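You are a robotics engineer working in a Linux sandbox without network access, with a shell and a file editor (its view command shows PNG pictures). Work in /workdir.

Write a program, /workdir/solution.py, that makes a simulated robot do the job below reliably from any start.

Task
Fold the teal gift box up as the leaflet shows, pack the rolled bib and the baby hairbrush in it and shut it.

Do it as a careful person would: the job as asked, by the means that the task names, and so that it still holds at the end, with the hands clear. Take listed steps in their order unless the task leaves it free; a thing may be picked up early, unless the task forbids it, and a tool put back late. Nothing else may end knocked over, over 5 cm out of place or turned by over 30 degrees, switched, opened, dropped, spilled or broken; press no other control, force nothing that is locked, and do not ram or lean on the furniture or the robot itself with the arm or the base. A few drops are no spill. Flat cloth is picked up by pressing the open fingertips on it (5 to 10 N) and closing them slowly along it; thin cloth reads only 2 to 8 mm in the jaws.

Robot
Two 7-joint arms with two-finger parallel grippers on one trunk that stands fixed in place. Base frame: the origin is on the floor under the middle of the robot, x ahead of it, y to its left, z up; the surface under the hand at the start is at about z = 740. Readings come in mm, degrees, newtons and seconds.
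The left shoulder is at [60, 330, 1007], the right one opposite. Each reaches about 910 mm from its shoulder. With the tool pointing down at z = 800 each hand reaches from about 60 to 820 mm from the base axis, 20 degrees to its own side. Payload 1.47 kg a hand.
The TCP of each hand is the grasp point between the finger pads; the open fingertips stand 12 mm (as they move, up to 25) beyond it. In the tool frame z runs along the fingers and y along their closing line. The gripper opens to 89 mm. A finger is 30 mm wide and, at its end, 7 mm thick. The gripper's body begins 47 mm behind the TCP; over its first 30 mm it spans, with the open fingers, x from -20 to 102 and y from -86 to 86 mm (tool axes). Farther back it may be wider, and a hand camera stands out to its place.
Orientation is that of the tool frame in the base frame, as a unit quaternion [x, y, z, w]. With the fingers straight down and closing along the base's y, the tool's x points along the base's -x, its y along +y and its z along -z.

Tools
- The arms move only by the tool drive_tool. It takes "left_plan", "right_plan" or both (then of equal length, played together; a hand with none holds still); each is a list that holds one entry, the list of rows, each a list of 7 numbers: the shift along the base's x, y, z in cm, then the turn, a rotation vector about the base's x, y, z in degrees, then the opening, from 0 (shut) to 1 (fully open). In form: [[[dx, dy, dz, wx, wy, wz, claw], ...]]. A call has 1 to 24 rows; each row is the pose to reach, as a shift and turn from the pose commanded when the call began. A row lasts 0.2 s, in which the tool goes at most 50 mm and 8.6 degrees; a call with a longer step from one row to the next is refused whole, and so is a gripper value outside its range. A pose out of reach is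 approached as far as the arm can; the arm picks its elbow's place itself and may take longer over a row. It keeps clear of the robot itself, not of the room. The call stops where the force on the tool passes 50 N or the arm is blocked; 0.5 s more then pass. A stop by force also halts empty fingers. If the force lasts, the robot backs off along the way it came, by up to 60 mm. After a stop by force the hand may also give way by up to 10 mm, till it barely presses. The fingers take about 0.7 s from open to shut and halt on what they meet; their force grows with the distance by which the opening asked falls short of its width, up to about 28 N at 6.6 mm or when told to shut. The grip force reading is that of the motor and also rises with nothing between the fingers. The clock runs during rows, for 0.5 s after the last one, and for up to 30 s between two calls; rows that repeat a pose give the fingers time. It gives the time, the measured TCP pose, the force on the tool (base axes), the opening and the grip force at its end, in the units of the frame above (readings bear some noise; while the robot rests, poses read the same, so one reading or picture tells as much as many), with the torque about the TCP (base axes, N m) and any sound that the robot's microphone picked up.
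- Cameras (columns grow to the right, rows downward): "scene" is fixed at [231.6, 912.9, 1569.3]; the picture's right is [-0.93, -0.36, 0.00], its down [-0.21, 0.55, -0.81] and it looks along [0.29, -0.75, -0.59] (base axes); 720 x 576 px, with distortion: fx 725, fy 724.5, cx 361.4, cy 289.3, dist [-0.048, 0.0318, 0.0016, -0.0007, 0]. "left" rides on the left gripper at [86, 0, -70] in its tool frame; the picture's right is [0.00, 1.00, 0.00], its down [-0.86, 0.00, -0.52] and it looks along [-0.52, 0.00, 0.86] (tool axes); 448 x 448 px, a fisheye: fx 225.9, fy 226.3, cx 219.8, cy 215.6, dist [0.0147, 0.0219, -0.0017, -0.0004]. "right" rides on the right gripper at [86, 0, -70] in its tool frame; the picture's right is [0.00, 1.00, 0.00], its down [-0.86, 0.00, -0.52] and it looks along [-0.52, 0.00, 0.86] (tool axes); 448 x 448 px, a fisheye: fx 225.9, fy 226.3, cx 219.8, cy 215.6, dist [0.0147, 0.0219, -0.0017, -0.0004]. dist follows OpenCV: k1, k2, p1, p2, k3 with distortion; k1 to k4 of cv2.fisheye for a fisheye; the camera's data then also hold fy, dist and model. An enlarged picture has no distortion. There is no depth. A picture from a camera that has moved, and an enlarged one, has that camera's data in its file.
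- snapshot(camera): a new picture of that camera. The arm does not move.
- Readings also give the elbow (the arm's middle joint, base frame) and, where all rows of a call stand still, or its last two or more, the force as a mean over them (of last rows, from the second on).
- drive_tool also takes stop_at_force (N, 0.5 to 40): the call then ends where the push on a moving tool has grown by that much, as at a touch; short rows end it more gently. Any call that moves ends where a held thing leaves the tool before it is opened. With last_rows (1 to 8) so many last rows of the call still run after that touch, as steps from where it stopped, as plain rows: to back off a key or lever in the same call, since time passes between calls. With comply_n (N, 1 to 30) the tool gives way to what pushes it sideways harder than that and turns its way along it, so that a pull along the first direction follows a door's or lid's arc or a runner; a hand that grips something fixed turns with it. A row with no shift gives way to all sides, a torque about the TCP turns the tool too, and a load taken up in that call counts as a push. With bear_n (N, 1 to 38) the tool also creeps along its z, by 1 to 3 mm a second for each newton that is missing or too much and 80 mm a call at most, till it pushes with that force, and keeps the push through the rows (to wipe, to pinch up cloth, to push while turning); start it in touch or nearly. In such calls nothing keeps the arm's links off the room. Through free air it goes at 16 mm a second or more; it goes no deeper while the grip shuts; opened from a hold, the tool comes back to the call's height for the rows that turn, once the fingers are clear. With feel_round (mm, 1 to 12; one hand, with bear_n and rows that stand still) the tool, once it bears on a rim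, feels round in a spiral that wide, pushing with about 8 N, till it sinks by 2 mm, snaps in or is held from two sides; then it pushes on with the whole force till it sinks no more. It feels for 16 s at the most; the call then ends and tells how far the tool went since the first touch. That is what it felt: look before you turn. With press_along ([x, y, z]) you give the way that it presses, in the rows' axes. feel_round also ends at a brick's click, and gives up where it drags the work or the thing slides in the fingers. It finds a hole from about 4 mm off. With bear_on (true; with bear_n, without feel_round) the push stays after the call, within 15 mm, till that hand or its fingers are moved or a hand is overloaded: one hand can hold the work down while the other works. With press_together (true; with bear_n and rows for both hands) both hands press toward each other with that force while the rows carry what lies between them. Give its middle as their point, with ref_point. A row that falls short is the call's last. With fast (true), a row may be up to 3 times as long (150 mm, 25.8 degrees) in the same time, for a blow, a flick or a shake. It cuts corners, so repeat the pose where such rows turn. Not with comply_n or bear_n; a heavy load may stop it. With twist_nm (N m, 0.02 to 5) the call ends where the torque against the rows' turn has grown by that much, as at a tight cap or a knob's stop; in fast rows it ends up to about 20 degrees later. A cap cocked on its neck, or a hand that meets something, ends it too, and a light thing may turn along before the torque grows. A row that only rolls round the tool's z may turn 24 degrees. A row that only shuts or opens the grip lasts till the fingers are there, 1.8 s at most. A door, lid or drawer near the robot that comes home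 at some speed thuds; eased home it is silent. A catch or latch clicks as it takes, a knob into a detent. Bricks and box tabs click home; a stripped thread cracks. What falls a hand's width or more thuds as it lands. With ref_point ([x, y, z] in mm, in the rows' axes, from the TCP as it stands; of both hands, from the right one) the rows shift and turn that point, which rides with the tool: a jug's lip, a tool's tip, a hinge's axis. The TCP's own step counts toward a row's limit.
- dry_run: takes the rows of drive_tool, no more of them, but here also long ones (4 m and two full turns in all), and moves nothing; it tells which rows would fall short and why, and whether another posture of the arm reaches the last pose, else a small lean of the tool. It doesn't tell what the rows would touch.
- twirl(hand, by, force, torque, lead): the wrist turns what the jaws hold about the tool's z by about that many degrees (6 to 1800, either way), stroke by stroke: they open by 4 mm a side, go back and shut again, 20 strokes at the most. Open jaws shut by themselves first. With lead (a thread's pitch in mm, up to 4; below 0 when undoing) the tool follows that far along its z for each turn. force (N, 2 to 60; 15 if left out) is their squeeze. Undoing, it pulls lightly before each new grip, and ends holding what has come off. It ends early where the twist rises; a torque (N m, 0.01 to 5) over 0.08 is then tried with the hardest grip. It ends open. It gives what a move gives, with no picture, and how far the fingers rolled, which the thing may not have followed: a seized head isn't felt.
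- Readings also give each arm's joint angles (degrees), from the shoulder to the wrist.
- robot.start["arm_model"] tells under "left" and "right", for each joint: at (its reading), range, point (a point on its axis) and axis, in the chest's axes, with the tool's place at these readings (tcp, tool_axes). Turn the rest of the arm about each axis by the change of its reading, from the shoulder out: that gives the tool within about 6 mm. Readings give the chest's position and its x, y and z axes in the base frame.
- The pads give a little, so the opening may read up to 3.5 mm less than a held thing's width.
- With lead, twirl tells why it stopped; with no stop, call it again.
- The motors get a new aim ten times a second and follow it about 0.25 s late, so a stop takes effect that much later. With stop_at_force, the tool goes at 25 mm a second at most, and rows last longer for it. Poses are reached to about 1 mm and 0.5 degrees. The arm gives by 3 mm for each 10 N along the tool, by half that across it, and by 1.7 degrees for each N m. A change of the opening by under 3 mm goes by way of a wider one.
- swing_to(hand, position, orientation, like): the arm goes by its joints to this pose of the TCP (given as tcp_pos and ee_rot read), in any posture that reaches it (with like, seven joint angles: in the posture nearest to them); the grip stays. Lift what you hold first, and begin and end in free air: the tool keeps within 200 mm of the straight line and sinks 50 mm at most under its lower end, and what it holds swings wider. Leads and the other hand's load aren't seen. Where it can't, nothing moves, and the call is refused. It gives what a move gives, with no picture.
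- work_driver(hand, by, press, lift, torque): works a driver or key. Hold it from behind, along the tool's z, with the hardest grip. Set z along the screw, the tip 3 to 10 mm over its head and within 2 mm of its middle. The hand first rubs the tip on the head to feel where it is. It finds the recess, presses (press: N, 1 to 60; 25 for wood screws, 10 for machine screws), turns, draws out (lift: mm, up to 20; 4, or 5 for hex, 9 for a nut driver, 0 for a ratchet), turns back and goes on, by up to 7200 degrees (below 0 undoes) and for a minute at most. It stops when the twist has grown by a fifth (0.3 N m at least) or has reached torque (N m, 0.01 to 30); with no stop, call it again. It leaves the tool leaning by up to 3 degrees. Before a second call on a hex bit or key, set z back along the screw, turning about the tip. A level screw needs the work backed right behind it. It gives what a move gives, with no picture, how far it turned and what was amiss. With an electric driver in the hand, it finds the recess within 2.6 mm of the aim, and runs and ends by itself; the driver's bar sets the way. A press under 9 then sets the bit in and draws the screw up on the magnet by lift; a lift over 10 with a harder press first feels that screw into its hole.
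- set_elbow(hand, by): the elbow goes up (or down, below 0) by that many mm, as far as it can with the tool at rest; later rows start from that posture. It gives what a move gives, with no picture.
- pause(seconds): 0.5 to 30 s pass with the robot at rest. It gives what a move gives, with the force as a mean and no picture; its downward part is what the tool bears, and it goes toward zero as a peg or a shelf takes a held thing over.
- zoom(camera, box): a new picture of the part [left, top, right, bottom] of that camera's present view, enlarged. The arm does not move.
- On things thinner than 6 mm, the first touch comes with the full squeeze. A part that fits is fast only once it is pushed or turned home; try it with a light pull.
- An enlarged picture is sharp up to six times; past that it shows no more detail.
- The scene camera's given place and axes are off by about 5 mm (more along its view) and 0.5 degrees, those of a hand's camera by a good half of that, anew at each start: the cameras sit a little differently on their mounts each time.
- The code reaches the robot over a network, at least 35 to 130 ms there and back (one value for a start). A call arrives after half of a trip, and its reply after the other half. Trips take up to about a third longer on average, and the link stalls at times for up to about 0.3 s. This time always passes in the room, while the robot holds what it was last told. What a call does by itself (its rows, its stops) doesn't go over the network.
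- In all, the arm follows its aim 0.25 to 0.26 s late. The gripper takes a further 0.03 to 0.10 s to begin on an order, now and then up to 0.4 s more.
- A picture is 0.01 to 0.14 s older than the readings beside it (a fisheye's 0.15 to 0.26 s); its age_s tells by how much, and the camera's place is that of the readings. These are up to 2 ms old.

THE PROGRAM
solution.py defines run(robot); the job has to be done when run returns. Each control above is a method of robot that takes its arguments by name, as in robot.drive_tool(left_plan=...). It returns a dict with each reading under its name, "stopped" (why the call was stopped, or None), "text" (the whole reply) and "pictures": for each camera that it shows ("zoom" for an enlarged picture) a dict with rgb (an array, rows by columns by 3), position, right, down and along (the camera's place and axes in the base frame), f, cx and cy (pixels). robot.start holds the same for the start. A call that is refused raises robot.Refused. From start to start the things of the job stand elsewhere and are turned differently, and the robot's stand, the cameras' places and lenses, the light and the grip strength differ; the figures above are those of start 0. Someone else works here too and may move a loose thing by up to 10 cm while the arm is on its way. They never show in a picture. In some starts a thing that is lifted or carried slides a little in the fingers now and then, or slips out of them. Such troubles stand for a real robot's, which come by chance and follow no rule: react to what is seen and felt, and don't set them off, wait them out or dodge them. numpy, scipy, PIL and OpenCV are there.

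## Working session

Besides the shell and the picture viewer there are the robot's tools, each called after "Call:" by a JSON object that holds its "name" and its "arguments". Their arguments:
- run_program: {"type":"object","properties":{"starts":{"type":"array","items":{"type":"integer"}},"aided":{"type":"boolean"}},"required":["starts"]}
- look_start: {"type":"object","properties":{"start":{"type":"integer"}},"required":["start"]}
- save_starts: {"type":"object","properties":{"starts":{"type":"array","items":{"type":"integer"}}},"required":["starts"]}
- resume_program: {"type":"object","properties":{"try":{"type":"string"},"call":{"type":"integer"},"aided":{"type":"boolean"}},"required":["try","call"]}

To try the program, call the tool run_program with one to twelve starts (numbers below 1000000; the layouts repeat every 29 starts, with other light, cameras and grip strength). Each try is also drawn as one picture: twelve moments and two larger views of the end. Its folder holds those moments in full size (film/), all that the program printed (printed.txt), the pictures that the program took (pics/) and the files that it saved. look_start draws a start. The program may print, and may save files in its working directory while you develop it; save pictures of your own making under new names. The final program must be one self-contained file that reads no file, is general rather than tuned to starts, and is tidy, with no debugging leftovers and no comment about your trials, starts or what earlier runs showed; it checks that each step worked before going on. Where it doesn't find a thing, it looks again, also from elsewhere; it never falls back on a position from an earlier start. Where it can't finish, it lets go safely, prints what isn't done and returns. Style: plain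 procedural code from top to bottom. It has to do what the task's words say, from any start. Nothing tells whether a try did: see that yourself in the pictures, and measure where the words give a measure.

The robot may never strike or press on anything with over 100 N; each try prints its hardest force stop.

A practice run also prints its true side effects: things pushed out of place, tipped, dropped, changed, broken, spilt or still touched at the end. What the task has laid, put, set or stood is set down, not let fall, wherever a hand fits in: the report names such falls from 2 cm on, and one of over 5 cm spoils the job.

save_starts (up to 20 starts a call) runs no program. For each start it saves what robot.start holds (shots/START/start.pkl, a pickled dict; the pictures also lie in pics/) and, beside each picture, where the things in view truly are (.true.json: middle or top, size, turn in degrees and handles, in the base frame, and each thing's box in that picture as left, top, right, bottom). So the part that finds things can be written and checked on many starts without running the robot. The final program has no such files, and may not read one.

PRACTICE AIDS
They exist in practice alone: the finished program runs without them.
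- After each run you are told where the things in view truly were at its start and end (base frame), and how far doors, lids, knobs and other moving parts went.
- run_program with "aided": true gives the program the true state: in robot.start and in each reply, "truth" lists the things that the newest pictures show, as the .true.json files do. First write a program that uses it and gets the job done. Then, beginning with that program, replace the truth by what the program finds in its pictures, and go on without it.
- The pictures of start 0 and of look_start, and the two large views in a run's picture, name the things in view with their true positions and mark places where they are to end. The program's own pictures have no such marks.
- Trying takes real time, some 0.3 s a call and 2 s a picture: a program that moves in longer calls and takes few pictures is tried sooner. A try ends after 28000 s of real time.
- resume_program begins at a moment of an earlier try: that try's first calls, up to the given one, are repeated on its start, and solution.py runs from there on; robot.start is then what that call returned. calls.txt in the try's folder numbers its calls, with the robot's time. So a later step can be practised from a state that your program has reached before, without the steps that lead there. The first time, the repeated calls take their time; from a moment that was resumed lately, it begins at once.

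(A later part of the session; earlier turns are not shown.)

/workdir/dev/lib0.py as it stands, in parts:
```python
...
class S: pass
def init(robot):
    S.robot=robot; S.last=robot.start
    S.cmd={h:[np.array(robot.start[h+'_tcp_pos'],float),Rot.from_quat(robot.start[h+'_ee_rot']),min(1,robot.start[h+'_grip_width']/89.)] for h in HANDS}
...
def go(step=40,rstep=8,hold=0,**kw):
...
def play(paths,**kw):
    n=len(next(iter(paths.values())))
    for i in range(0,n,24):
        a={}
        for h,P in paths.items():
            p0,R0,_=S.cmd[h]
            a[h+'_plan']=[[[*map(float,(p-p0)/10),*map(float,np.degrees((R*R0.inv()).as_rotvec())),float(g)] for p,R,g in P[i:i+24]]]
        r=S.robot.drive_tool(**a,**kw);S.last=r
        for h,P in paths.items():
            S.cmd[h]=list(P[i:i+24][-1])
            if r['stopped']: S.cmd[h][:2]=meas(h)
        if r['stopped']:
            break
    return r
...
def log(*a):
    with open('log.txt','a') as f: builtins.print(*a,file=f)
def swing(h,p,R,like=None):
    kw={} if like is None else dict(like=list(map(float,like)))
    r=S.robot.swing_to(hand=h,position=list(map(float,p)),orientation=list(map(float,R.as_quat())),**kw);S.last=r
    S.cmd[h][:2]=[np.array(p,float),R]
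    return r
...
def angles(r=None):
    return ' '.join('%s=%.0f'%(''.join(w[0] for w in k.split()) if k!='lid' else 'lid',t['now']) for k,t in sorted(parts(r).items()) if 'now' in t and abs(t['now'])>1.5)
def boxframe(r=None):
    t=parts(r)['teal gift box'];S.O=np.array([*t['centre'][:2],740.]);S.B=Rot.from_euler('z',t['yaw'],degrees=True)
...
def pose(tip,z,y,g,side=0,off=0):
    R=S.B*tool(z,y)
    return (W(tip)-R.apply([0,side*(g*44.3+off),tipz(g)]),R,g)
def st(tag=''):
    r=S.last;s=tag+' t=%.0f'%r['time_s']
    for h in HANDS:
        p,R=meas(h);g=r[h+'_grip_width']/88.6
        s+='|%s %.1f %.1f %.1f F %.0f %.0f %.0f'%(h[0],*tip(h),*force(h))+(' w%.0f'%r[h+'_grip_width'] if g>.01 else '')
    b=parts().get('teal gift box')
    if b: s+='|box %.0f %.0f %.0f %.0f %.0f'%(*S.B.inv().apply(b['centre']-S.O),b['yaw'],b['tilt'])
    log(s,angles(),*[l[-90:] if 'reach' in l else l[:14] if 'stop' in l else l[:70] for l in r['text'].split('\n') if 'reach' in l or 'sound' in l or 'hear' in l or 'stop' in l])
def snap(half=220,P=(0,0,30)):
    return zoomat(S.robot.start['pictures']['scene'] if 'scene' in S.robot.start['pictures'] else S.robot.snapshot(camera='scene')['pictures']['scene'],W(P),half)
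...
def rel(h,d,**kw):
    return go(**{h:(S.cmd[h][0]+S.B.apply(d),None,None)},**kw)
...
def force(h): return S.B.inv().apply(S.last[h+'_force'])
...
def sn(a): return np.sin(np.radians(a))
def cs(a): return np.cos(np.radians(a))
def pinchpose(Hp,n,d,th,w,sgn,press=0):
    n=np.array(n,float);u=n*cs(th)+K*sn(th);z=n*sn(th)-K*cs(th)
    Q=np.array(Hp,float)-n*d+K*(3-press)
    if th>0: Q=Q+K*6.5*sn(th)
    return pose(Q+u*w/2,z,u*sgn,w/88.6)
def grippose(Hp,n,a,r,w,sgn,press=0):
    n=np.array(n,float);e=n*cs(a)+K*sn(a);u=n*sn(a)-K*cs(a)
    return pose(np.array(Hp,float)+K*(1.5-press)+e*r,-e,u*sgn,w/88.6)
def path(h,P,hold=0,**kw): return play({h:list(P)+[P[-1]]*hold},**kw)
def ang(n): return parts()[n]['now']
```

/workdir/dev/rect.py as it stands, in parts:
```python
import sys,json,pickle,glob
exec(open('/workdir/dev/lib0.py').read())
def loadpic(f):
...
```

```bash
cd /workdir; python3 - <<'E'
s=open('/workdir/dev/lib0.py').read()
i=s.index("    log(s,angles(),");j=s.index("\n",i)
s=s[:i]+"    log(s,angles())"+s[j:]
s=s.replace("r=S.robot.drive_tool(**a,**kw);S.last=r","""r=S.robot.drive_tool(**a,**kw);S.last=r
        for l in r['text'].split('\\n'):
            if 'reach' in l: log('   !',l[:5],l[-95:])
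            elif ('stopped' in l and 'as was asked' not in l) or 'sound' in l or 'hear' in l: log('   !',l[:260])""")
s=s.replace("(' w%.0f'%r[h+'_grip_width'] if g>.01 else '')","(' w%.1f g%.0f'%(r[h+'_grip_width'],r[h+'_grip_force']) if g>.01 else '')")
open('/workdir/dev/lib0.py','w').write(s)
E
cat > dev/e.py <<'E'
def run(robot):
    init(robot);boxframe()
    Hp=(-96.5,0,0);n=(-1,0,0);h='right';H=53
    go(right=pinchpose(Hp,n,25,-2.3,85,1,-8),hold=2)
    go(right=pinchpose(Hp,n,25,-1.5,85,1,4.5),hold=2,step=4);st('down')
    go(right=pinchpose(Hp,n,22,-1.5,70,1,4.5),hold=2,step=1.5);st('squeeze')
    def pp(a):
        d=22-a*.33;E=np.array([H*cs(a)+d,H*sn(a)-2+1.5*cs(a)-1.5]);th=np.degrees(np.arctan2(E[1],E[0]))
        return pinchpose(Hp,n,d,th,np.hypot(*E)-5,1,4.5)
    for a0 in (0,12,24,36):
        r=path(h,[pp(a) for a in np.arange(a0+2,a0+13,2)],hold=2);st('a%d'%(a0+12))
        if ang('left side')<a0+4: return
    snap(160,(-96,0,40))
    p,R,g=S.cmd[h];go(right=(p+R.apply([0,4,-6]),R,1),hold=3);st('open')
    rel(h,(0,0,50));st('up')
    for A in (70,90,105,120,135):
        a=ang('left side')
        if a<30:return
        go(right=grippose(Hp,n,a,65,30,1));go(right=grippose(Hp,n,a,25,30,1));go(right=grippose(Hp,n,a,25,0,1),hold=3);st('gripped')
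        path(h,[grippose(Hp,n,b,25,0,1,.5) for b in np.linspace(a,A,int((A-a)/5)+2)],hold=2);st('at %d'%A)
        go(right=grippose(Hp,n,A-5,25,45,1),hold=2)
        go(right=grippose(Hp,n,A-5,65,45,1));st('free')
    S.last=robot.pause(seconds=10);st('10s')
    S.last=robot.pause(seconds=20);st('30s')
E
cat dev/lib0.py dev/e.py > solution.py
```

```text
(no output)
```

Call:
{"name": "resume_program", "arguments": {"try": "012_start0", "call": 2, "aided": true}}

```text
start 0: the program ran to its end; ended at 18 s after 5 calls; force stops 0; side effects: gift box is still touched; picture: runs/013_start0/film.png
truly, at the start (base frame, mm): teal gift box middle [609.0, -131.0, 741.0], turned -7.0 degrees; rolled bib middle [717.0, 280.0, 753.0], turned 29.0 degrees; teal gift box inside top [609.0, -130.0, 743.0], turned -7.0 degrees; baby hairbrush middle [629.0, -412.0, 752.0], turned 24.0 degrees; teal gift box left front ear middle [475.0, -218.0, 741.0], turned to -0.0 degrees (shut 90.0, open 0.0); teal gift box inner wall middle [590.0, -293.0, 741.0], turned to -0.0 degrees (shut 90.0, open 0.0); teal gift box wall top middle [593.0, -264.0, 741.0], turned to -0.0 degrees (shut 90.0, open 0.0); teal gift box front wall middle [597.0, -234.0, 741.0], turned to -0.0 degrees (shut 90.0, open 0.0); teal gift box left lid wing middle [522.0, 85.0, 741.0], turned to 0.0 degrees (shut 90.0, open 0.0); teal gift box left back ear middle [499.0, -15.0, 741.0], turned to 0.0 degrees (shut 90.0, open 0.0); teal gift box left side middle [487.0, -117.0, 741.0], turned to 0.0 degrees (shut 90.0, open 0.0); teal gift box lid middle [633.0, 68.0, 741.0], turned to 0.0 degrees (shut 90.0, open 0.0); thumb nut middle [525.0, -560.0, 748.0], turned 90.0 degrees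; teal gift box back wall middle [622.0, -29.0, 741.0], turned to -0.0 degrees (shut 90.0, open 0.0); teal gift box right front ear middle [719.0, -248.0, 741.0], turned to -0.0 degrees (shut 90.0, open 0.0); teal gift box lid flap middle [644.0, 161.0, 741.0], turned to 0.0 degrees (shut 90.0, open 0.0)
truly, at the end (base frame, mm): teal gift box middle [613.0, -132.0, 741.0], turned -7.0 degrees; rolled bib middle [717.0, 280.0, 753.0], turned 29.0 degrees; teal gift box inside top [613.0, -131.0, 743.0], turned -7.0 degrees; baby hairbrush middle [629.0, -412.0, 752.0], turned 24.0 degrees; teal gift box left side middle [491.0, -117.0, 742.0], turned to 0.0 degrees (shut 90.0, open 0.0); teal gift box left back ear middle [504.0, -15.0, 742.0], turned to 0.1 degrees (shut 90.0, open 0.0); teal gift box left front ear middle [478.0, -219.0, 742.0], turned to 0.0 degrees (shut 90.0, open 0.0); teal gift box back wall middle [626.0, -30.0, 741.0], turned to 0.0 degrees (shut 90.0, open 0.0); teal gift box front wall middle [600.0, -235.0, 742.0], turned to 0.0 degrees (shut 90.0, open 0.0); teal gift box wall top middle [597.0, -264.0, 742.0], turned to -0.0 degrees (shut 90.0, open 0.0); teal gift box inner wall middle [593.0, -294.0, 742.0], turned to -0.0 degrees (shut 90.0, open 0.0); teal gift box left lid wing middle [527.0, 85.0, 742.0], turned to 0.0 degrees (shut 90.0, open 0.0); teal gift box lid middle [638.0, 67.0, 742.0], turned to -0.0 degrees (shut 90.0, open 0.0); teal gift box right side middle [735.0, -148.0, 742.0], turned to 0.1 degrees (shut 90.0, open 0.0); teal gift box right back ear middle [748.0, -46.0, 742.0], turned to 0.2 degrees (shut 90.0, open 0.0); teal gift box right front ear middle [722.0, -249.0, 742.0], turned to 0.4 degrees (shut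 90.0, open 0.0)
truly, parts that move: teal gift box left front ear turns from 90 (shut) to 0 (open) degrees: -0 at the start, -0 to -0 on the way, 0 at the end; teal gift box inner wall turns from 90 (shut) to 0 (open) degrees: -0 at the start, -0 to -0 on the way, -0 at the end; teal gift box wall top turns from 90 (shut) to 0 (open) degrees: -0 at the start, -0 to -0 on the way, -0 at the end; teal gift box front wall turns from 90 (shut) to 0 (open) degrees: -0 at the start, -0 to -0 on the way, 0 at the end; teal gift box left lid wing turns from 90 (shut) to 0 (open) degrees: 0 at the start, 0 to 0 on the way, 0 at the end; teal gift box left back ear turns from 90 (shut) to 0 (open) degrees: 0 at the start, 0 to 0.1 on the way, 0.1 at the end; teal gift box left side turns from 90 (shut) to 0 (open) degrees: 0 at the start, 0 to 10.9 on the way, 0 at the end; teal gift box lid turns from 90 (shut) to 0 (open) degrees: 0 at the start, 0 to 0 on the way, -0 at the end
```

```bash
cd /workdir; cat $(ls -d runs/*|tail -1)/log.txt | sed 's/|l [^|]*//'
```

```text
down t=11|r -112.0 0.6 1.9 F -0 -1 8 w86.2 g2|box 0 0 1 -7 0 
   ! stopped in row 7 (right hand): the held thing left the tool; the commanded pose is now the measured one
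squeeze t=14|r -108.6 1.9 1.7 F -1 -1 1 w69.8 g1|box 6 1 1 -7 0 
a12 t=16|r -108.6 1.4 7.3 F -1 -1 7 w66.8 g6|box 6 -0 1 -7 0 ls=11
a24 t=18|r -108.1 -0.3 12.0 F 1 -0 5 w62.0 g1|box 4 -1 1 -7 0 
```

```bash
cd /workdir; cat > dev/e.py <<'E'
def run(robot):
    init(robot);boxframe()
    Hp=np.array([-96.5,0,0]);n=np.array([-1,0,0]);h='right';H=53;PR=5
    go(right=pinchpose(Hp,n,28,-2.,86,1,-8),hold=2)
    go(right=pinchpose(Hp,n,28,-2.,86,1,PR),hold=2,step=4);st('down')
    def pp(a,sh,d):
        E=np.array([H*cs(a)-sh+d,H*sn(a)-2.7]);th=np.degrees(np.arctan2(E[1],E[0]))
        return pinchpose(Hp,n,d,th,np.hypot(*E),1,PR)
    P=[pp(0,sh,28) for sh in (-3,-1.5,0,1.5)]+[pp(a,2+a*.14,28-a*.15) for a in np.arange(2,49,2.)]
    r=path(h,P[:14],hold=0);st('a20')
    if ang('left side')<10: return
    r=path(h,P[14:],hold=0);st('a48')
    if ang('left side')<30: return
    snap(160,(-96,0,40))
    p,R,g=S.cmd[h];go(right=(p+R.apply([0,4,-6]),R,1),hold=3);st('open')
    rel(h,(0,0,50));st('up');boxframe()
    for A in (70,90,105,120,135):
        a=ang('left side')
        if a<30:return
        go(right=grippose(Hp,n,a,65,30,1));go(right=grippose(Hp,n,a,25,30,1));go(right=grippose(Hp,n,a,25,0,1),hold=3);st('gripped')
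        path(h,[grippose(Hp,n,b,25,0,1,.5) for b in np.linspace(a,A,int((A-a)/5)+2)],hold=2);st('at %d'%A)
        go(right=grippose(Hp,n,A-5,25,45,1),hold=2)
        go(right=grippose(Hp,n,A-5,65,45,1));st('free')
    S.last=robot.pause(seconds=10);st('10s')
    S.last=robot.pause(seconds=20);st('30s')
E
cat dev/lib0.py dev/e.py > solution.py
```

```text
(no output)
```

Call:
{"name": "resume_program", "arguments": {"try": "012_start0", "call": 2, "aided": true}}

```text
start 0: the program ran to its end; ended at 15 s after 3 calls; force stops 0; side effects: gift box is still touched; picture: runs/014_start0/film.png
truly, at the start (base frame, mm): teal gift box middle [609.0, -131.0, 741.0], turned -7.0 degrees; rolled bib middle [717.0, 280.0, 753.0], turned 29.0 degrees; teal gift box inside top [609.0, -130.0, 743.0], turned -7.0 degrees; baby hairbrush middle [629.0, -412.0, 752.0], turned 24.0 degrees; teal gift box left front ear middle [475.0, -218.0, 741.0], turned to -0.0 degrees (shut 90.0, open 0.0); teal gift box inner wall middle [590.0, -293.0, 741.0], turned to -0.0 degrees (shut 90.0, open 0.0); teal gift box wall top middle [593.0, -264.0, 741.0], turned to -0.0 degrees (shut 90.0, open 0.0); teal gift box front wall middle [597.0, -234.0, 741.0], turned to -0.0 degrees (shut 90.0, open 0.0); teal gift box left lid wing middle [522.0, 85.0, 741.0], turned to 0.0 degrees (shut 90.0, open 0.0); teal gift box left back ear middle [499.0, -15.0, 741.0], turned to 0.0 degrees (shut 90.0, open 0.0); teal gift box left side middle [487.0, -117.0, 741.0], turned to 0.0 degrees (shut 90.0, open 0.0); teal gift box lid middle [633.0, 68.0, 741.0], turned to 0.0 degrees (shut 90.0, open 0.0); thumb nut middle [525.0, -560.0, 748.0], turned 90.0 degrees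; teal gift box back wall middle [622.0, -29.0, 741.0], turned to -0.0 degrees (shut 90.0, open 0.0); teal gift box right front ear middle [719.0, -248.0, 741.0], turned to -0.0 degrees (shut 90.0, open 0.0); teal gift box lid flap middle [644.0, 161.0, 741.0], turned to 0.0 degrees (shut 90.0, open 0.0)
truly, at the end (base frame, mm): teal gift box middle [614.0, -131.0, 741.0], turned -7.0 degrees; rolled bib middle [717.0, 280.0, 753.0], turned 29.0 degrees; teal gift box inside top [614.0, -130.0, 743.0], turned -7.0 degrees; baby hairbrush middle [629.0, -412.0, 752.0], turned 24.0 degrees; teal gift box left side middle [492.0, -116.0, 742.0], turned to 0.0 degrees (shut 90.0, open 0.0); teal gift box left back ear middle [504.0, -14.0, 742.0], turned to 0.0 degrees (shut 90.0, open 0.0); teal gift box left front ear middle [479.0, -218.0, 742.0], turned to 0.0 degrees (shut 90.0, open 0.0); teal gift box back wall middle [627.0, -29.0, 741.0], turned to 0.0 degrees (shut 90.0, open 0.0); teal gift box front wall middle [601.0, -234.0, 741.0], turned to 0.0 degrees (shut 90.0, open 0.0); teal gift box wall top middle [597.0, -263.0, 742.0], turned to -0.0 degrees (shut 90.0, open 0.0); teal gift box inner wall middle [594.0, -293.0, 742.0], turned to -0.0 degrees (shut 90.0, open 0.0); teal gift box left lid wing middle [528.0, 86.0, 742.0], turned to 0.0 degrees (shut 90.0, open 0.0); teal gift box lid middle [639.0, 68.0, 742.0], turned to -0.0 degrees (shut 90.0, open 0.0); teal gift box right side middle [736.0, -147.0, 742.0], turned to 0.1 degrees (shut 90.0, open 0.0); teal gift box right back ear middle [749.0, -45.0, 742.0], turned to 0.1 degrees (shut 90.0, open 0.0); teal gift box right front ear middle [723.0, -248.0, 742.0], turned to 0.0 degrees (shut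 90.0, open 0.0)
truly, parts that move: teal gift box left front ear turns from 90 (shut) to 0 (open) degrees: -0 at the start, -0 to -0 on the way, 0 at the end; teal gift box inner wall turns from 90 (shut) to 0 (open) degrees: -0 at the start, -0 to -0 on the way, -0 at the end; teal gift box wall top turns from 90 (shut) to 0 (open) degrees: -0 at the start, -0 to -0 on the way, -0 at the end; teal gift box front wall turns from 90 (shut) to 0 (open) degrees: -0 at the start, -0 to -0 on the way, 0 at the end; teal gift box left lid wing turns from 90 (shut) to 0 (open) degrees: 0 at the start, 0 to 0 on the way, 0 at the end; teal gift box left back ear turns from 90 (shut) to 0 (open) degrees: 0 at the start, 0 to 0 on the way, 0 at the end; teal gift box left side turns from 90 (shut) to 0 (open) degrees: 0 at the start, 0 to 0 on the way, 0 at the end; teal gift box lid turns from 90 (shut) to 0 (open) degrees: 0 at the start, 0 to 0 on the way, -0 at the end
```

```bash
cd /workdir; cat $(ls -d runs/*|tail -1)/log.txt | sed 's/|l [^|]*//'
```

```text
down t=11|r -111.1 0.4 2.2 F -3 -2 8 w89.2 g1|box 0 0 1 -7 0 
a20 t=15|r -104.0 1.6 11.4 F 0 0 6 w73.0 g2|box 5 1 1 -7 0 
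```

```bash
cd /workdir
cat > dev/e.py <<'E'
def run(robot):
    init(robot);boxframe()
    Hp=np.array([-96.5,0,0]);n=np.array([-1,0,0]);h='right';H=53
    yl=(1,0,0);zl=(.15,-.45,-1);yr=(-1,0,0);zr=(0,.4,-1)
    zl=(-.2,-.45,-1)
    p,R,g=pose((10,100,150),zl,yl,0);swing('left',p,R,like=[47,6,-12,110,0,64,110]);log(S.last['left_joint angles'])
    p,R,g=pose((-160,-100,150),zr,yr,0);swing('right',p,R,like=[31,14,-29,102,7,66,98]);log(S.last['right_joint angles'])
    go(left=pose((10,30,18),zl,yl,0),right=pose((-160,-20,12),zr,yr,0),hold=3);st('above')
    rel('right',(0,0,-20),stop_at_force=2)
    rel('left',(0,0,-20),stop_at_force=2)
    rel('left',(0,0,-9),hold=2);st('held')
    for i in range(8):
        rel('right',(2,0,0),hold=2);st('in')
        if force('right')[0]<-8 : break
    p0,R,g=S.cmd[h]
    def pp(a): return (p0+S.B.apply([H*(1-cs(a))+a*.06,0,H*sn(a)]),R,g)
    for a0 in (0,12,24,36):
        r=path(h,[pp(a) for a in np.arange(a0+2,a0+13,2)],hold=2);st('a%d'%(a0+12))
        if ang('left side')<a0+4: return
    rel(h,(-20,0,0));st('off')
    go(left=pose((10,250,150),zl,yl,0),right=pose((-170,-20,80),zr,yr,0));boxframe()
    for A in (70,90,105,120,135):
        a=ang('left side')
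        if a<30:return
        go(right=grippose(Hp,n,a,65,30,1));go(right=grippose(Hp,n,a,25,30,1));go(right=grippose(Hp,n,a,25,0,1),hold=3);st('gripped')
        path(h,[grippose(Hp,n,b,25,0,1,.5) for b in np.linspace(a,A,int((A-a)/5)+2)],hold=2);st('at %d'%A)
        go(right=grippose(Hp,n,A-5,25,45,1),hold=2)
        go(right=grippose(Hp,n,A-5,65,45,1));st('free')
    S.last=robot.pause(seconds=10);st('10s')
    S.last=robot.pause(seconds=20);st('30s')
E
cat dev/lib0.py dev/e.py > solution.py
```

```text
(no output)
```

Call:
{"name": "run_program", "arguments": {"starts": [0], "aided": true}}

```text
start 0: the program ran to its end; ended at 30 s after 16 calls; force stops 0; side effects: gift box is still touched; picture: runs/015_start0/film.png
truly, at the start (base frame, mm): teal gift box middle [609.0, -131.0, 741.0], turned -7.0 degrees; rolled bib middle [717.0, 280.0, 753.0], turned 29.0 degrees; teal gift box inside top [609.0, -130.0, 743.0], turned -7.0 degrees; baby hairbrush middle [629.0, -412.0, 752.0], turned 24.0 degrees; teal gift box left front ear middle [475.0, -218.0, 741.0], turned to -0.0 degrees (shut 90.0, open 0.0); teal gift box inner wall middle [590.0, -293.0, 741.0], turned to -0.0 degrees (shut 90.0, open 0.0); teal gift box wall top middle [593.0, -264.0, 741.0], turned to -0.0 degrees (shut 90.0, open 0.0); teal gift box front wall middle [597.0, -234.0, 741.0], turned to -0.0 degrees (shut 90.0, open 0.0); teal gift box left lid wing middle [522.0, 85.0, 741.0], turned to 0.0 degrees (shut 90.0, open 0.0); teal gift box left back ear middle [499.0, -15.0, 741.0], turned to 0.0 degrees (shut 90.0, open 0.0); teal gift box left side middle [487.0, -117.0, 741.0], turned to 0.0 degrees (shut 90.0, open 0.0); teal gift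 box lid middle [633.0, 68.0, 741.0], turned to 0.0 degrees (shut 90.0, open 0.0); thumb nut middle [525.0, -560.0, 748.0], turned 90.0 degrees; teal gift box back wall middle [622.0, -29.0, 741.0], turned to -0.0 degrees (shut 90.0, open 0.0); teal gift box right front ear middle [719.0, -248.0, 741.0], turned to -0.0 degrees (shut 90.0, open 0.0); teal gift box lid flap middle [644.0, 161.0, 741.0], turned to 0.0 degrees (shut 90.0, open 0.0)
truly, at the end (base frame, mm): teal gift box middle [616.0, -132.0, 741.0], turned -5.0 degrees; rolled bib middle [717.0, 280.0, 753.0], turned 29.0 degrees; teal gift box inside top [617.0, -130.0, 743.0], turned -5.0 degrees; baby hairbrush middle [629.0, -412.0, 752.0], turned 24.0 degrees; teal gift box left side middle [494.0, -120.0, 741.0], turned to 0.0 degrees (shut 90.0, open 0.0); teal gift box back wall middle [626.0, -29.0, 741.0], turned to 0.0 degrees (shut 90.0, open 0.0); teal gift box left front ear middle [484.0, -222.0, 742.0], turned to 0.0 degrees (shut 90.0, open 0.0); teal gift box right side middle [739.0, -143.0, 742.0], turned to 0.0 degrees (shut 90.0, open 0.0); teal gift box right back ear middle [748.0, -41.0, 742.0], turned to 0.0 degrees (shut 90.0, open 0.0); teal gift box left back ear middle [503.0, -18.0, 742.0], turned to 0.0 degrees (shut 90.0, open 0.0); teal gift box front wall middle [607.0, -234.0, 742.0], turned to -0.0 degrees (shut 90.0, open 0.0); teal gift box lid middle [635.0, 69.0, 741.0], turned to -0.0 degrees (shut 90.0, open 0.0); teal gift box wall top middle [604.0, -264.0, 742.0], turned to -0.0 degrees (shut 90.0, open 0.0); teal gift box right front ear middle [729.0, -245.0, 742.0], turned to -0.0 degrees (shut 90.0, open 0.0); teal gift box right lid wing middle [747.0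, 62.0, 742.0], turned to 0.0 degrees (shut 90.0, open 0.0); teal gift box inner wall middle [601.0, -293.0, 742.0], turned to -0.0 degrees (shut 90.0, open 0.0)
truly, parts that move: teal gift box left front ear turns from 90 (shut) to 0 (open) degrees: -0 at the start, -0 to -0 on the way, 0 at the end; teal gift box inner wall turns from 90 (shut) to 0 (open) degrees: -0 at the start, -0 to -0 on the way, -0 at the end; teal gift box wall top turns from 90 (shut) to 0 (open) degrees: -0 at the start, -0 to -0 on the way, -0 at the end; teal gift box front wall turns from 90 (shut) to 0 (open) degrees: -0 at the start, -0 to -0 on the way, -0 at the end; teal gift box left lid wing turns from 90 (shut) to 0 (open) degrees: 0 at the start, 0 to 0 on the way, 0 at the end; teal gift box left back ear turns from 90 (shut) to 0 (open) degrees: 0 at the start, 0 to 0 on the way, 0 at the end; teal gift box left side turns from 90 (shut) to 0 (open) degrees: 0 at the start, 0 to 9.3 on the way, 0 at the end; teal gift box lid turns from 90 (shut) to 0 (open) degrees: 0 at the start, 0 to 0 on the way, -0 at the end
```

```bash
cd /workdir; cat $(ls -d runs/*|tail -1)/log.txt
```

```text
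[12.2, 50.9, 20.9, 56.5, 10.1, 77.0, 104.5]
[-1.4, -14.0, 7.8, 143.5, 31.2, 49.5, 82.8]
above t=13|l 9.6 29.4 16.6 F -1 -0 -0|r -160.5 -20.8 11.5 F -0 1 1|box 0 0 1 -7 0 
held t=17|l 11.0 29.0 8.8 F -3 1 10|r -160.4 -20.8 5.8 F -0 1 -0|box 1 -1 1 -7 0 
in t=18|l 11.0 28.9 8.8 F -3 1 10|r -158.6 -21.3 5.8 F 0 0 0|box 1 -1 1 -7 0 
in t=19|l 11.1 28.9 8.8 F -2 2 10|r -156.6 -21.2 5.8 F -0 -0 1|box 1 -1 1 -7 0 
in t=20|l 11.1 28.9 8.8 F -3 2 10|r -154.6 -21.2 5.9 F 0 0 0|box 1 -1 1 -7 0 
in t=21|l 11.5 28.9 9.0 F -0 0 9|r -153.2 -21.3 6.1 F -3 0 0|box 2 -2 1 -7 0 
in t=22|l 12.4 29.2 9.1 F -0 1 8|r -151.6 -21.1 6.0 F -4 -2 2|box 3 -1 1 -7 0 
in t=24|l 13.1 29.4 9.0 F 2 0 7|r -150.7 -21.2 5.8 F -5 -1 2|box 4 -1 1 -6 0 
in t=25|l 13.9 30.1 9.2 F 3 1 8|r -148.9 -20.8 5.4 F -6 -1 4|box 6 -0 1 -6 0 
in t=26|l 14.3 30.6 9.2 F 4 0 8|r -148.3 -20.9 5.6 F -8 -2 4|box 6 1 1 -6 0 
a12 t=28|l 14.9 30.7 8.9 F 4 0 8|r -145.9 -21.6 14.4 F -6 -2 -1|box 8 1 1 -6 0 ls=9
a24 t=30|l 14.3 30.5 8.9 F 4 1 7|r -138.1 -20.7 27.4 F -0 0 0|box 7 -0 1 -5 0 
```

```bash
cd /workdir; cat > dev/e.py <<'E'
def run(robot):
    init(robot);boxframe()
    h='right';H=53
    for i in range(8):
        rel('left',(0,0,-3),hold=2);st('dn')
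    log([l for l in S.last['text'].split('\n') if not any(k in l for k in ('joint','chest','elbow','rot','right'))])
    for i in range(2):
        rel('left',(0,0,12),hold=2);st('up')
    rel('right',(0,0,-20),stop_at_force=2)
    rel('left',(0,0,-20),stop_at_force=2)
    go(left=(None,None,0),hold=3,bear_n=30,bear_on=True);st('bear')
    for i in range(8):
        rel('right',(4,0,0),hold=2);st('in')
        if force('right')[0]<-13 : break
    p0,R,g=S.cmd[h]
    def pp(a): return (p0+S.B.apply([H*(1-cs(a)),0,H*sn(a)]),R,g)
    for a0 in (0,12,24,36):
        r=path(h,[pp(a) for a in np.arange(a0+4,a0+13,4)],hold=0);st('a%d'%(a0+12))
        if ang('left side')<a0+4: return
    rel(h,(-30,0,0));st('off')
E
cat dev/lib0.py dev/e.py > solution.py
```

```text
(no output)
```

Call:
{"name": "resume_program", "arguments": {"try": "015_start0", "call": 3, "aided": true}}

```text
start 0: the program ran to its end; ended at 38 s after 21 calls; force stops 0; side effects: gift box is still touched; picture: runs/016_start0/film.png
truly, at the start (base frame, mm): teal gift box middle [609.0, -131.0, 741.0], turned -7.0 degrees; rolled bib middle [717.0, 280.0, 753.0], turned 29.0 degrees; teal gift box inside top [609.0, -130.0, 743.0], turned -7.0 degrees; baby hairbrush middle [629.0, -412.0, 752.0], turned 24.0 degrees; teal gift box left front ear middle [475.0, -218.0, 741.0], turned to -0.0 degrees (shut 90.0, open 0.0); teal gift box inner wall middle [590.0, -293.0, 741.0], turned to -0.0 degrees (shut 90.0, open 0.0); teal gift box wall top middle [593.0, -264.0, 741.0], turned to -0.0 degrees (shut 90.0, open 0.0); teal gift box front wall middle [597.0, -234.0, 741.0], turned to -0.0 degrees (shut 90.0, open 0.0); teal gift box left lid wing middle [522.0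, 85.0, 741.0], turned to 0.0 degrees (shut 90.0, open 0.0); teal gift box left back ear middle [499.0, -15.0, 741.0], turned to 0.0 degrees (shut 90.0, open 0.0); teal gift box left side middle [487.0, -117.0, 741.0], turned to 0.0 degrees (shut 90.0, open 0.0); teal gift box lid middle [633.0, 68.0, 741.0], turned to 0.0 degrees (shut 90.0, open 0.0); thumb nut middle [525.0, -560.0, 748.0], turned 90.0 degrees; teal gift box back wall middle [622.0, -29.0, 741.0], turned to -0.0 degrees (shut 90.0, open 0.0); teal gift box right front ear middle [719.0, -248.0, 741.0], turned to -0.0 degrees (shut 90.0, open 0.0); teal gift box lid flap middle [644.0, 161.0, 741.0], turned to 0.0 degrees (shut 90.0, open 0.0)
truly, at the end (base frame, mm): teal gift box middle [616.0, -141.0, 741.0], turned -6.0 degrees; rolled bib middle [717.0, 280.0, 753.0], turned 29.0 degrees; teal gift box inside top [616.0, -139.0, 743.0], turned -6.0 degrees; baby hairbrush middle [629.0, -412.0, 752.0], turned 24.0 degrees; teal gift box left side middle [493.0, -127.0, 743.0], turned to 3.0 degrees (shut 90.0, open 0.0); teal gift box back wall middle [627.0, -38.0, 742.0], turned to 0.2 degrees (shut 90.0, open 0.0); teal gift box left front ear middle [482.0, -229.0, 743.0], turned to -0.0 degrees (shut 90.0, open 0.0); teal gift box right side middle [738.0, -155.0, 742.0], turned to 0.2 degrees (shut 90.0, open 0.0); teal gift box right back ear middle [750.0, -53.0, 742.0], turned to 0.1 degrees (shut 90.0, open 0.0); teal gift box left back ear middle [505.0, -25.0, 743.0], turned to 0.2 degrees (shut 90.0, open 0.0); teal gift box front wall middle [604.0, -243.0, 742.0], turned to 0.2 degrees (shut 90.0, open 0.0); teal gift box lid middle [638.0, 59.0, 742.0], turned to -0.2 degrees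 (shut 90.0, open 0.0); teal gift box wall top middle [601.0, -273.0, 742.0], turned to -0.0 degrees (shut 90.0, open 0.0); teal gift box right front ear middle [726.0, -256.0, 742.0], turned to -0.0 degrees (shut 90.0, open 0.0); teal gift box right lid wing middle [750.0, 50.0, 742.0], turned to 0.0 degrees (shut 90.0, open 0.0); teal gift box inner wall middle [597.0, -302.0, 742.0], turned to -0.0 degrees (shut 90.0, open 0.0)
truly, parts that move: teal gift box left front ear turns from 90 (shut) to 0 (open) degrees: -0 at the start, -0 to -0 on the way, -0 at the end; teal gift box inner wall turns from 90 (shut) to 0 (open) degrees: -0 at the start, -0 to -0 on the way, -0 at the end; teal gift box wall top turns from 90 (shut) to 0 (open) degrees: -0 at the start, -0 to -0 on the way, -0 at the end; teal gift box front wall turns from 90 (shut) to 0 (open) degrees: -0 at the start, -0 to 0.2 on the way, 0.2 at the end; teal gift box left lid wing turns from 90 (shut) to 0 (open) degrees: 0 at the start, 0 to 0 on the way, 0 at the end; teal gift box left back ear turns from 90 (shut) to 0 (open) degrees: 0 at the start, 0 to 0.2 on the way, 0.2 at the end; teal gift box left side turns from 90 (shut) to 0 (open) degrees: 0 at the start, 0 to 19.5 on the way, 3 at the end; teal gift box lid turns from 90 (shut) to 0 (open) degrees: 0 at the start, -0.2 to 0 on the way, -0.2 at the end
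```

```bash
cd /workdir; cat $(ls -d runs/*|tail -1)/log.txt
```

```text
dn t=14|l 9.6 29.7 14.8 F 0 0 -0|r -160.4 -20.8 11.4 F -0 -0 -0|box 0 0 1 -7 0 
dn t=15|l 9.5 29.3 11.7 F -0 -0 -1|r -160.3 -20.8 11.4 F 1 1 1|box 0 0 1 -7 0 
dn t=16|l 9.8 29.3 9.5 F 1 0 2|r -160.4 -20.8 11.4 F 0 -0 1|box 0 0 1 -7 0 
dn t=18|l 9.9 29.4 9.2 F -1 1 5|r -160.4 -20.8 11.5 F -0 -0 -1|box 0 -1 1 -7 0 
dn t=19|l 10.3 29.1 9.0 F -3 1 9|r -160.5 -20.7 11.5 F -0 1 -0|box 1 -1 1 -7 0 
dn t=20|l 10.6 29.1 9.0 F -4 2 12|r -160.5 -20.7 11.6 F 0 -1 0|box 1 -1 1 -7 0 
dn t=21|l 11.7 29.1 8.7 F -5 3 16|r -160.5 -20.7 11.6 F 1 -0 0|box 2 -1 1 -7 0 
dn t=22|l 11.7 29.1 8.6 F -7 3 20|r -160.6 -20.7 11.7 F 1 -0 1|box 2 -1 1 -7 0 
['time_s: 22.2', 'left_tcp_pos: [629.6, -94.2, 770.4]', 'left_force: [-6.5, 3.8, 19.8]', 'left_mean force: [-5.81, 3.51, 19.85]', 'left_ft_torque: [0.16, 0.21, 0.01]', 'left_grip_width: 0.0', 'left_grip_force: 22.3']
up t=23|l 11.3 29.5 9.1 F 2 -2 5|r -160.4 -20.8 11.4 F -1 -0 0|box 1 -1 1 -7 0 
up t=25|l 9.4 30.0 17.7 F -0 0 1|r -160.3 -20.8 11.4 F -1 0 0|box 1 0 1 -7 0 
bear t=29|l 12.8 24.3 8.6 F -3 9 24|r -160.1 -20.4 5.7 F 0 1 0|box 4 -6 1 -7 0 
in t=30|l 13.4 23.4 8.4 F -4 9 28|r -155.7 -20.4 5.7 F -0 0 -0|box 5 -6 1 -7 0 
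in t=31|l 13.5 23.1 8.4 F -4 10 27|r -151.8 -20.3 6.0 F 1 0 0|box 5 -7 1 -7 0 
in t=32|l 13.8 22.9 8.4 F -3 10 28|r -150.4 -20.7 5.5 F -5 -0 3|box 5 -7 1 -7 0 
in t=33|l 13.7 22.6 8.6 F -3 8 29|r -149.8 -20.7 5.6 F -9 -2 6|box 5 -7 1 -7 0 
in t=34|l 14.9 22.1 8.7 F -1 8 28|r -148.0 -21.0 5.2 F -13 -4 8|box 6 -8 1 -7 0 
a12 t=36|l 15.8 21.8 8.6 F 1 8 28|r -146.7 -21.8 12.3 F -10 -4 0|box 7 -8 1 -7 0 ls=8
a24 t=37|l 16.2 21.6 8.6 F 1 8 29|r -142.7 -21.6 23.3 F -9 -2 -1|box 8 -9 1 -7 0 ls=20
a36 t=38|l 16.2 21.4 8.6 F 2 8 29|r -129.7 -20.5 36.3 F 0 0 0|box 8 -9 1 -6 0 ls=3
```

```bash
cd /workdir; cat > dev/e.py <<'E'
def run(robot):
    init(robot);boxframe()
    h='right';H=53;Hp=np.array([-96.5,0,0]);n=np.array([-1,0,0])
    rel('right',(0,0,-20),stop_at_force=2)
    rel('left',(0,0,-20),stop_at_force=2)
    rel('left',(0,0,-25),hold=2,step=5);st('held')
    rel('right',(10,0,0),hold=2,step=4);st('in')
    for i in range(8):
        rel('right',(5,0,.8),hold=2);st('in')
        if force('right')[0]<-18 : break
    p0,R,g=S.cmd[h];off=-force(h)[0]/1.1
    def pp(a): return (p0+S.B.apply([H*(1-cs(a))-off*(1-cs(a)),0,H*sn(a)-off*sn(a)*.25]),R,g)
    for a0 in (0,20,40):
        r=path(h,[pp(a) for a in np.arange(a0+4,a0+21,4)],hold=0);st('a%d'%(a0+20))
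        if ang('left side')<a0+4: return
    rel(h,(-30,0,0));st('off')
    yl=(1,0,0);yr=(-1,0,0);zr=(0,.4,-1);zl=(-.2,-.45,-1)
    go(left=pose((10,30,30),zl,yl,0))
    go(left=pose((10,250,150),zl,yl,0),right=pose((-170,-20,80),zr,yr,0));boxframe()
    for A in (70,90,105,120,135):
        a=ang('left side')
        if a<30:return
        go(right=grippose(Hp,n,a,65,30,1));go(right=grippose(Hp,n,a,25,30,1));go(right=grippose(Hp,n,a,25,0,1),hold=3);st('gripped')
        path(h,[grippose(Hp,n,b,25,0,1,.5) for b in np.linspace(a,A,int((A-a)/5)+2)],hold=2);st('at %d'%A)
        go(right=grippose(Hp,n,A-15,25,45,1),hold=2)
        go(right=grippose(Hp,n,A-15,65,45,1));st('free')
    S.last=robot.pause(seconds=10);st('10s')
    S.last=robot.pause(seconds=20);st('30s')
E
cat dev/lib0.py dev/e.py > solution.py
```

```text
(no output)
```

Call:
{"name": "resume_program", "arguments": {"try": "015_start0", "call": 3, "aided": true}}

```text
start 0: the program ran to its end; ended at 32 s after 14 calls; force stops 0; side effects: gift box is still touched; picture: runs/017_start0/film.png
truly, at the start (base frame, mm): teal gift box middle [609.0, -131.0, 741.0], turned -7.0 degrees; rolled bib middle [717.0, 280.0, 753.0], turned 29.0 degrees; teal gift box inside top [609.0, -130.0, 743.0], turned -7.0 degrees; baby hairbrush middle [629.0, -412.0, 752.0], turned 24.0 degrees; teal gift box left front ear middle [475.0, -218.0, 741.0], turned to -0.0 degrees (shut 90.0, open 0.0); teal gift box inner wall middle [590.0, -293.0, 741.0], turned to -0.0 degrees (shut 90.0, open 0.0); teal gift box wall top middle [593.0, -264.0, 741.0], turned to -0.0 degrees (shut 90.0, open 0.0); teal gift box front wall middle [597.0, -234.0, 741.0], turned to -0.0 degrees (shut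 90.0, open 0.0); teal gift box left lid wing middle [522.0, 85.0, 741.0], turned to 0.0 degrees (shut 90.0, open 0.0); teal gift box left back ear middle [499.0, -15.0, 741.0], turned to 0.0 degrees (shut 90.0, open 0.0); teal gift box left side middle [487.0, -117.0, 741.0], turned to 0.0 degrees (shut 90.0, open 0.0); teal gift box lid middle [633.0, 68.0, 741.0], turned to 0.0 degrees (shut 90.0, open 0.0); thumb nut middle [525.0, -560.0, 748.0], turned 90.0 degrees; teal gift box back wall middle [622.0, -29.0, 741.0], turned to -0.0 degrees (shut 90.0, open 0.0); teal gift box right front ear middle [719.0, -248.0, 741.0], turned to -0.0 degrees (shut 90.0, open 0.0); teal gift box lid flap middle [644.0, 161.0, 741.0], turned to 0.0 degrees (shut 90.0, open 0.0)
truly, at the end (base frame, mm): teal gift box middle [631.0, -131.0, 741.0], turned -2.0 degrees; rolled bib middle [717.0, 280.0, 753.0], turned 29.0 degrees; teal gift box inside top [631.0, -129.0, 743.0], turned -2.0 degrees; baby hairbrush middle [629.0, -412.0, 752.0], turned 24.0 degrees; teal gift box left side middle [510.0, -126.0, 752.0], turned to 23.5 degrees (shut 90.0, open 0.0); teal gift box back wall middle [635.0, -27.0, 741.0], turned to 0.1 degrees (shut 90.0, open 0.0); teal gift box left front ear middle [506.0, -228.0, 752.0], turned to 0.0 degrees (shut 90.0, open 0.0); teal gift box right side middle [754.0, -136.0, 742.0], turned to 0.2 degrees (shut 90.0, open 0.0); teal gift box right back ear middle [758.0, -33.0, 742.0], turned to 0.2 degrees (shut 90.0, open 0.0); teal gift box left back ear middle [515.0, -23.0, 752.0], turned to 0.2 degrees (shut 90.0, open 0.0); teal gift box front wall middle [627.0, -234.0, 742.0], turned to 0.5 degrees (shut 90.0, open 0.0); teal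 gift box lid middle [639.0, 70.0, 742.0], turned to -0.1 degrees (shut 90.0, open 0.0); teal gift box wall top middle [626.0, -264.0, 742.0], turned to 0.0 degrees (shut 90.0, open 0.0); teal gift box right front ear middle [750.0, -238.0, 742.0], turned to -0.0 degrees (shut 90.0, open 0.0); teal gift box right lid wing middle [752.0, 69.0, 742.0], turned to -0.0 degrees (shut 90.0, open 0.0); teal gift box inner wall middle [624.0, -293.0, 742.0], turned to -0.0 degrees (shut 90.0, open 0.0)
truly, parts that move: teal gift box left front ear turns from 90 (shut) to 0 (open) degrees: -0 at the start, -0 to -0 on the way, 0 at the end; teal gift box inner wall turns from 90 (shut) to 0 (open) degrees: -0 at the start, -0 to -0 on the way, -0 at the end; teal gift box wall top turns from 90 (shut) to 0 (open) degrees: -0 at the start, -0 to -0 on the way, 0 at the end; teal gift box front wall turns from 90 (shut) to 0 (open) degrees: -0 at the start, -0 to 0.5 on the way, 0.5 at the end; teal gift box left lid wing turns from 90 (shut) to 0 (open) degrees: 0 at the start, 0 to 0 on the way, 0 at the end; teal gift box left back ear turns from 90 (shut) to 0 (open) degrees: 0 at the start, 0 to 0.2 on the way, 0.2 at the end; teal gift box left side turns from 90 (shut) to 0 (open) degrees: 0 at the start, 0 to 44.2 on the way, 23.5 at the end; teal gift box lid turns from 90 (shut) to 0 (open) degrees: 0 at the start, -0.2 to 0 on the way, -0.1 at the end
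```

```bash
cd /workdir; cat $(ls -d runs/*|tail -1)/log.txt
```

```text
held t=17|l 14.0 27.4 8.6 F -9 6 30|r -160.5 -20.6 5.8 F 0 -0 1|box 5 -2 1 -7 0 
in t=19|l 14.1 27.3 8.7 F -8 4 30|r -150.9 -21.1 6.0 F 0 1 -0|box 5 -2 1 -7 0 
in t=20|l 15.0 27.2 8.6 F -6 3 29|r -149.5 -21.1 6.1 F -4 -1 2|box 5 -2 1 -7 0 
in t=21|l 16.7 27.1 8.7 F -2 1 27|r -146.8 -21.8 6.1 F -8 -2 3|box 8 -3 1 -7 0 
in t=22|l 18.9 27.9 8.8 F 2 1 25|r -143.6 -21.7 6.2 F -11 -3 2|box 10 -2 1 -6 0 
in t=24|l 21.0 29.2 9.1 F 5 1 25|r -140.0 -22.1 5.9 F -13 -3 3|box 13 -1 1 -5 0 
in t=25|l 22.9 30.8 8.7 F 7 2 23|r -136.4 -22.2 5.6 F -15 -4 2|box 16 -0 1 -4 0 
in t=26|l 24.3 31.9 8.6 F 9 2 23|r -133.0 -22.5 5.6 F -17 -4 3|box 19 1 1 -4 0 
in t=27|l 25.2 33.5 8.5 F 11 4 23|r -127.9 -23.3 5.7 F -18 -6 1|box 23 4 1 -2 0 
a20 t=29|l 25.4 33.5 8.5 F 11 4 22|r -124.3 -22.9 23.2 F -16 -6 2|box 23 4 1 -2 0 ls=20
a40 t=30|l 25.4 33.5 8.5 F 10 4 23|r -112.4 -22.2 41.3 F -10 -4 5|box 24 4 1 -2 0 ls=44
a60 t=32|l 24.1 33.0 8.9 F 8 5 24|r -96.3 -20.9 54.2 F 0 1 0|box 22 3 1 -2 0 ls=24
```

```bash
cd /workdir
cat > dev/e.py <<'E'
def run(robot):
    init(robot);boxframe()
    h='right';H=53;Hp=np.array([-96.5,0,0]);n=np.array([-1,0,0])
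    yl=(1,0,0);yr=(-1,0,0);zr=(0,.4,-1);zl=(-.2,-.45,-1)
    go(right=pose((-175,-20,54),zr,yr,0));go(right=pose((-165,-20,9),zr,yr,0),hold=1);st('low')
    def pp(a): return pose((-96.5-H*cs(a)-11+5,-20,H*sn(a)-12),zr,yr,0)
    path(h,[pp(a) for a in np.arange(24,76,3)]);st('75')
    rel(h,(-30,0,0));st('off')
    rel('left',(0,0,30))
    go(left=pose((10,250,150),zl,yl,0),right=pose((-170,-20,90),zr,yr,0));boxframe()
    for A in (90,105,120,135):
        a=ang('left side')
        if a<40:return
        go(right=grippose(Hp,n,a,65,30,1));go(right=grippose(Hp,n,a,25,30,1));go(right=grippose(Hp,n,a,25,0,1),hold=3);st('gripped')
        path(h,[grippose(Hp,n,b,25,0,1,.5) for b in np.linspace(a,A,int((A-a)/5)+2)],hold=2);st('at %d'%A)
        go(right=grippose(Hp,n,A-20,25,45,1),hold=2)
        go(right=grippose(Hp,n,A-20,65,45,1));st('free');boxframe()
    S.last=robot.pause(seconds=10);st('10s')
    S.last=robot.pause(seconds=20);st('30s')
E
cat dev/lib0.py dev/e.py > solution.py; wc -l runs/017_start0/calls.txt; tail -2 runs/017_start0/calls.txt
```

```text
17 runs/017_start0/calls.txt
16 30.1 s drive_tool
17 31.7 s drive_tool
```

Call:
{"name": "resume_program", "arguments": {"try": "017_start0", "call": 16, "aided": true}}

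```text
start 0: the program ran to its end; ended at 41 s after 6 calls; force stops 0; side effects: none; picture: runs/018_start0/film.png
truly, at the start (base frame, mm): teal gift box middle [609.0, -131.0, 741.0], turned -7.0 degrees; rolled bib middle [717.0, 280.0, 753.0], turned 29.0 degrees; teal gift box inside top [609.0, -130.0, 743.0], turned -7.0 degrees; baby hairbrush middle [629.0, -412.0, 752.0], turned 24.0 degrees; teal gift box left front ear middle [475.0, -218.0, 741.0], turned to -0.0 degrees (shut 90.0, open 0.0); teal gift box inner wall middle [590.0, -293.0, 741.0], turned to -0.0 degrees (shut 90.0, open 0.0); teal gift box wall top middle [593.0, -264.0, 741.0], turned to -0.0 degrees (shut 90.0, open 0.0); teal gift box front wall middle [597.0, -234.0, 741.0], turned to -0.0 degrees (shut 90.0, open 0.0); teal gift box left lid wing middle [522.0, 85.0, 741.0], turned to 0.0 degrees (shut 90.0, open 0.0); teal gift box left back ear middle [499.0, -15.0, 741.0], turned to 0.0 degrees (shut 90.0, open 0.0); teal gift box left side middle [487.0, -117.0, 741.0], turned to 0.0 degrees (shut 90.0, open 0.0); teal gift box lid middle [633.0, 68.0, 741.0], turned to 0.0 degrees (shut 90.0, open 0.0); thumb nut middle [525.0, -560.0, 748.0], turned 90.0 degrees; teal gift box back wall middle [622.0, -29.0, 741.0], turned to -0.0 degrees (shut 90.0, open 0.0); teal gift box right front ear middle [719.0, -248.0, 741.0], turned to -0.0 degrees (shut 90.0, open 0.0); teal gift box lid flap middle [644.0, 161.0, 741.0], turned to 0.0 degrees (shut 90.0, open 0.0)
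truly, at the end (base frame, mm): teal gift box middle [635.0, -130.0, 741.0], turned -1.0 degrees; rolled bib middle [717.0, 280.0, 753.0], turned 29.0 degrees; teal gift box inside top [635.0, -128.0, 743.0], turned -1.0 degrees; baby hairbrush middle [629.0, -412.0, 752.0], turned 24.0 degrees; teal gift box left side middle [518.0, -128.0, 758.0], turned to 39.0 degrees (shut 90.0, open 0.0); teal gift box left front ear middle [517.0, -231.0, 758.0], turned to 0.0 degrees (shut 90.0, open 0.0); teal gift box lid flap middle [639.0, 165.0, 742.0], turned to 0.0 degrees (shut 90.0, open 0.0); teal gift box lid middle [638.0, 72.0, 742.0], turned to -0.0 degrees (shut 90.0, open 0.0); teal gift box left back ear middle [519.0, -26.0, 758.0], turned to 0.2 degrees (shut 90.0, open 0.0); teal gift box right lid wing middle [750.0, 73.0, 742.0], turned to -0.0 degrees (shut 90.0, open 0.0); teal gift box left lid wing middle [526.0, 76.0, 742.0], turned to 0.0 degrees (shut 90.0, open 0.0); teal gift box back wall middle [636.0, -26.0, 742.0], turned to 0.0 degrees (shut 90.0, open 0.0); teal gift box front wall middle [634.0, -233.0, 742.0], turned to 0.3 degrees (shut 90.0, open 0.0); teal gift box wall top middle [634.0, -263.0, 742.0], turned to 0.0 degrees (shut 90.0, open 0.0); teal gift box inner wall middle [633.0, -292.0, 742.0], turned to -0.0 degrees (shut 90.0, open 0.0); teal gift box right back ear middle [759.0, -29.0, 742.0], turned to 0.2 degrees (shut 90.0, open 0.0)
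truly, parts that move: teal gift box left front ear turns from 90 (shut) to 0 (open) degrees: -0 at the start, -0 to -0 on the way, 0 at the end; teal gift box inner wall turns from 90 (shut) to 0 (open) degrees: -0 at the start, -0 to -0 on the way, -0 at the end; teal gift box wall top turns from 90 (shut) to 0 (open) degrees: -0 at the start, -0 to -0 on the way, 0 at the end; teal gift box front wall turns from 90 (shut) to 0 (open) degrees: -0 at the start, -0 to 0.7 on the way, 0.3 at the end; teal gift box left lid wing turns from 90 (shut) to 0 (open) degrees: 0 at the start, 0 to 0 on the way, 0 at the end; teal gift box left back ear turns from 90 (shut) to 0 (open) degrees: 0 at the start, 0 to 0.2 on the way, 0.2 at the end; teal gift box left side turns from 90 (shut) to 0 (open) degrees: 0 at the start, 0 to 82.6 on the way, 39 at the end; teal gift box lid turns from 90 (shut) to 0 (open) degrees: 0 at the start, -0.2 to 0 on the way, -0 at the end
```

```bash
cd /workdir; cat $(ls -d runs/*|tail -1)/log.txt
```

```text
low t=32|l 1.8 28.8 8.6 F 5 3 24|r -158.5 -19.8 10.4 F -0 1 0|box -3 -1 1 -2 0 ls=14
75 t=36|l 4.6 29.9 8.8 F 11 3 23|r -108.0 -20.0 50.1 F -5 -4 18|box 2 1 1 -1 0 ls=83
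off t=37|l 3.4 29.5 8.7 F 8 3 24|r -139.9 -18.8 40.6 F -1 -0 0|box 1 0 1 -1 0 ls=46
```

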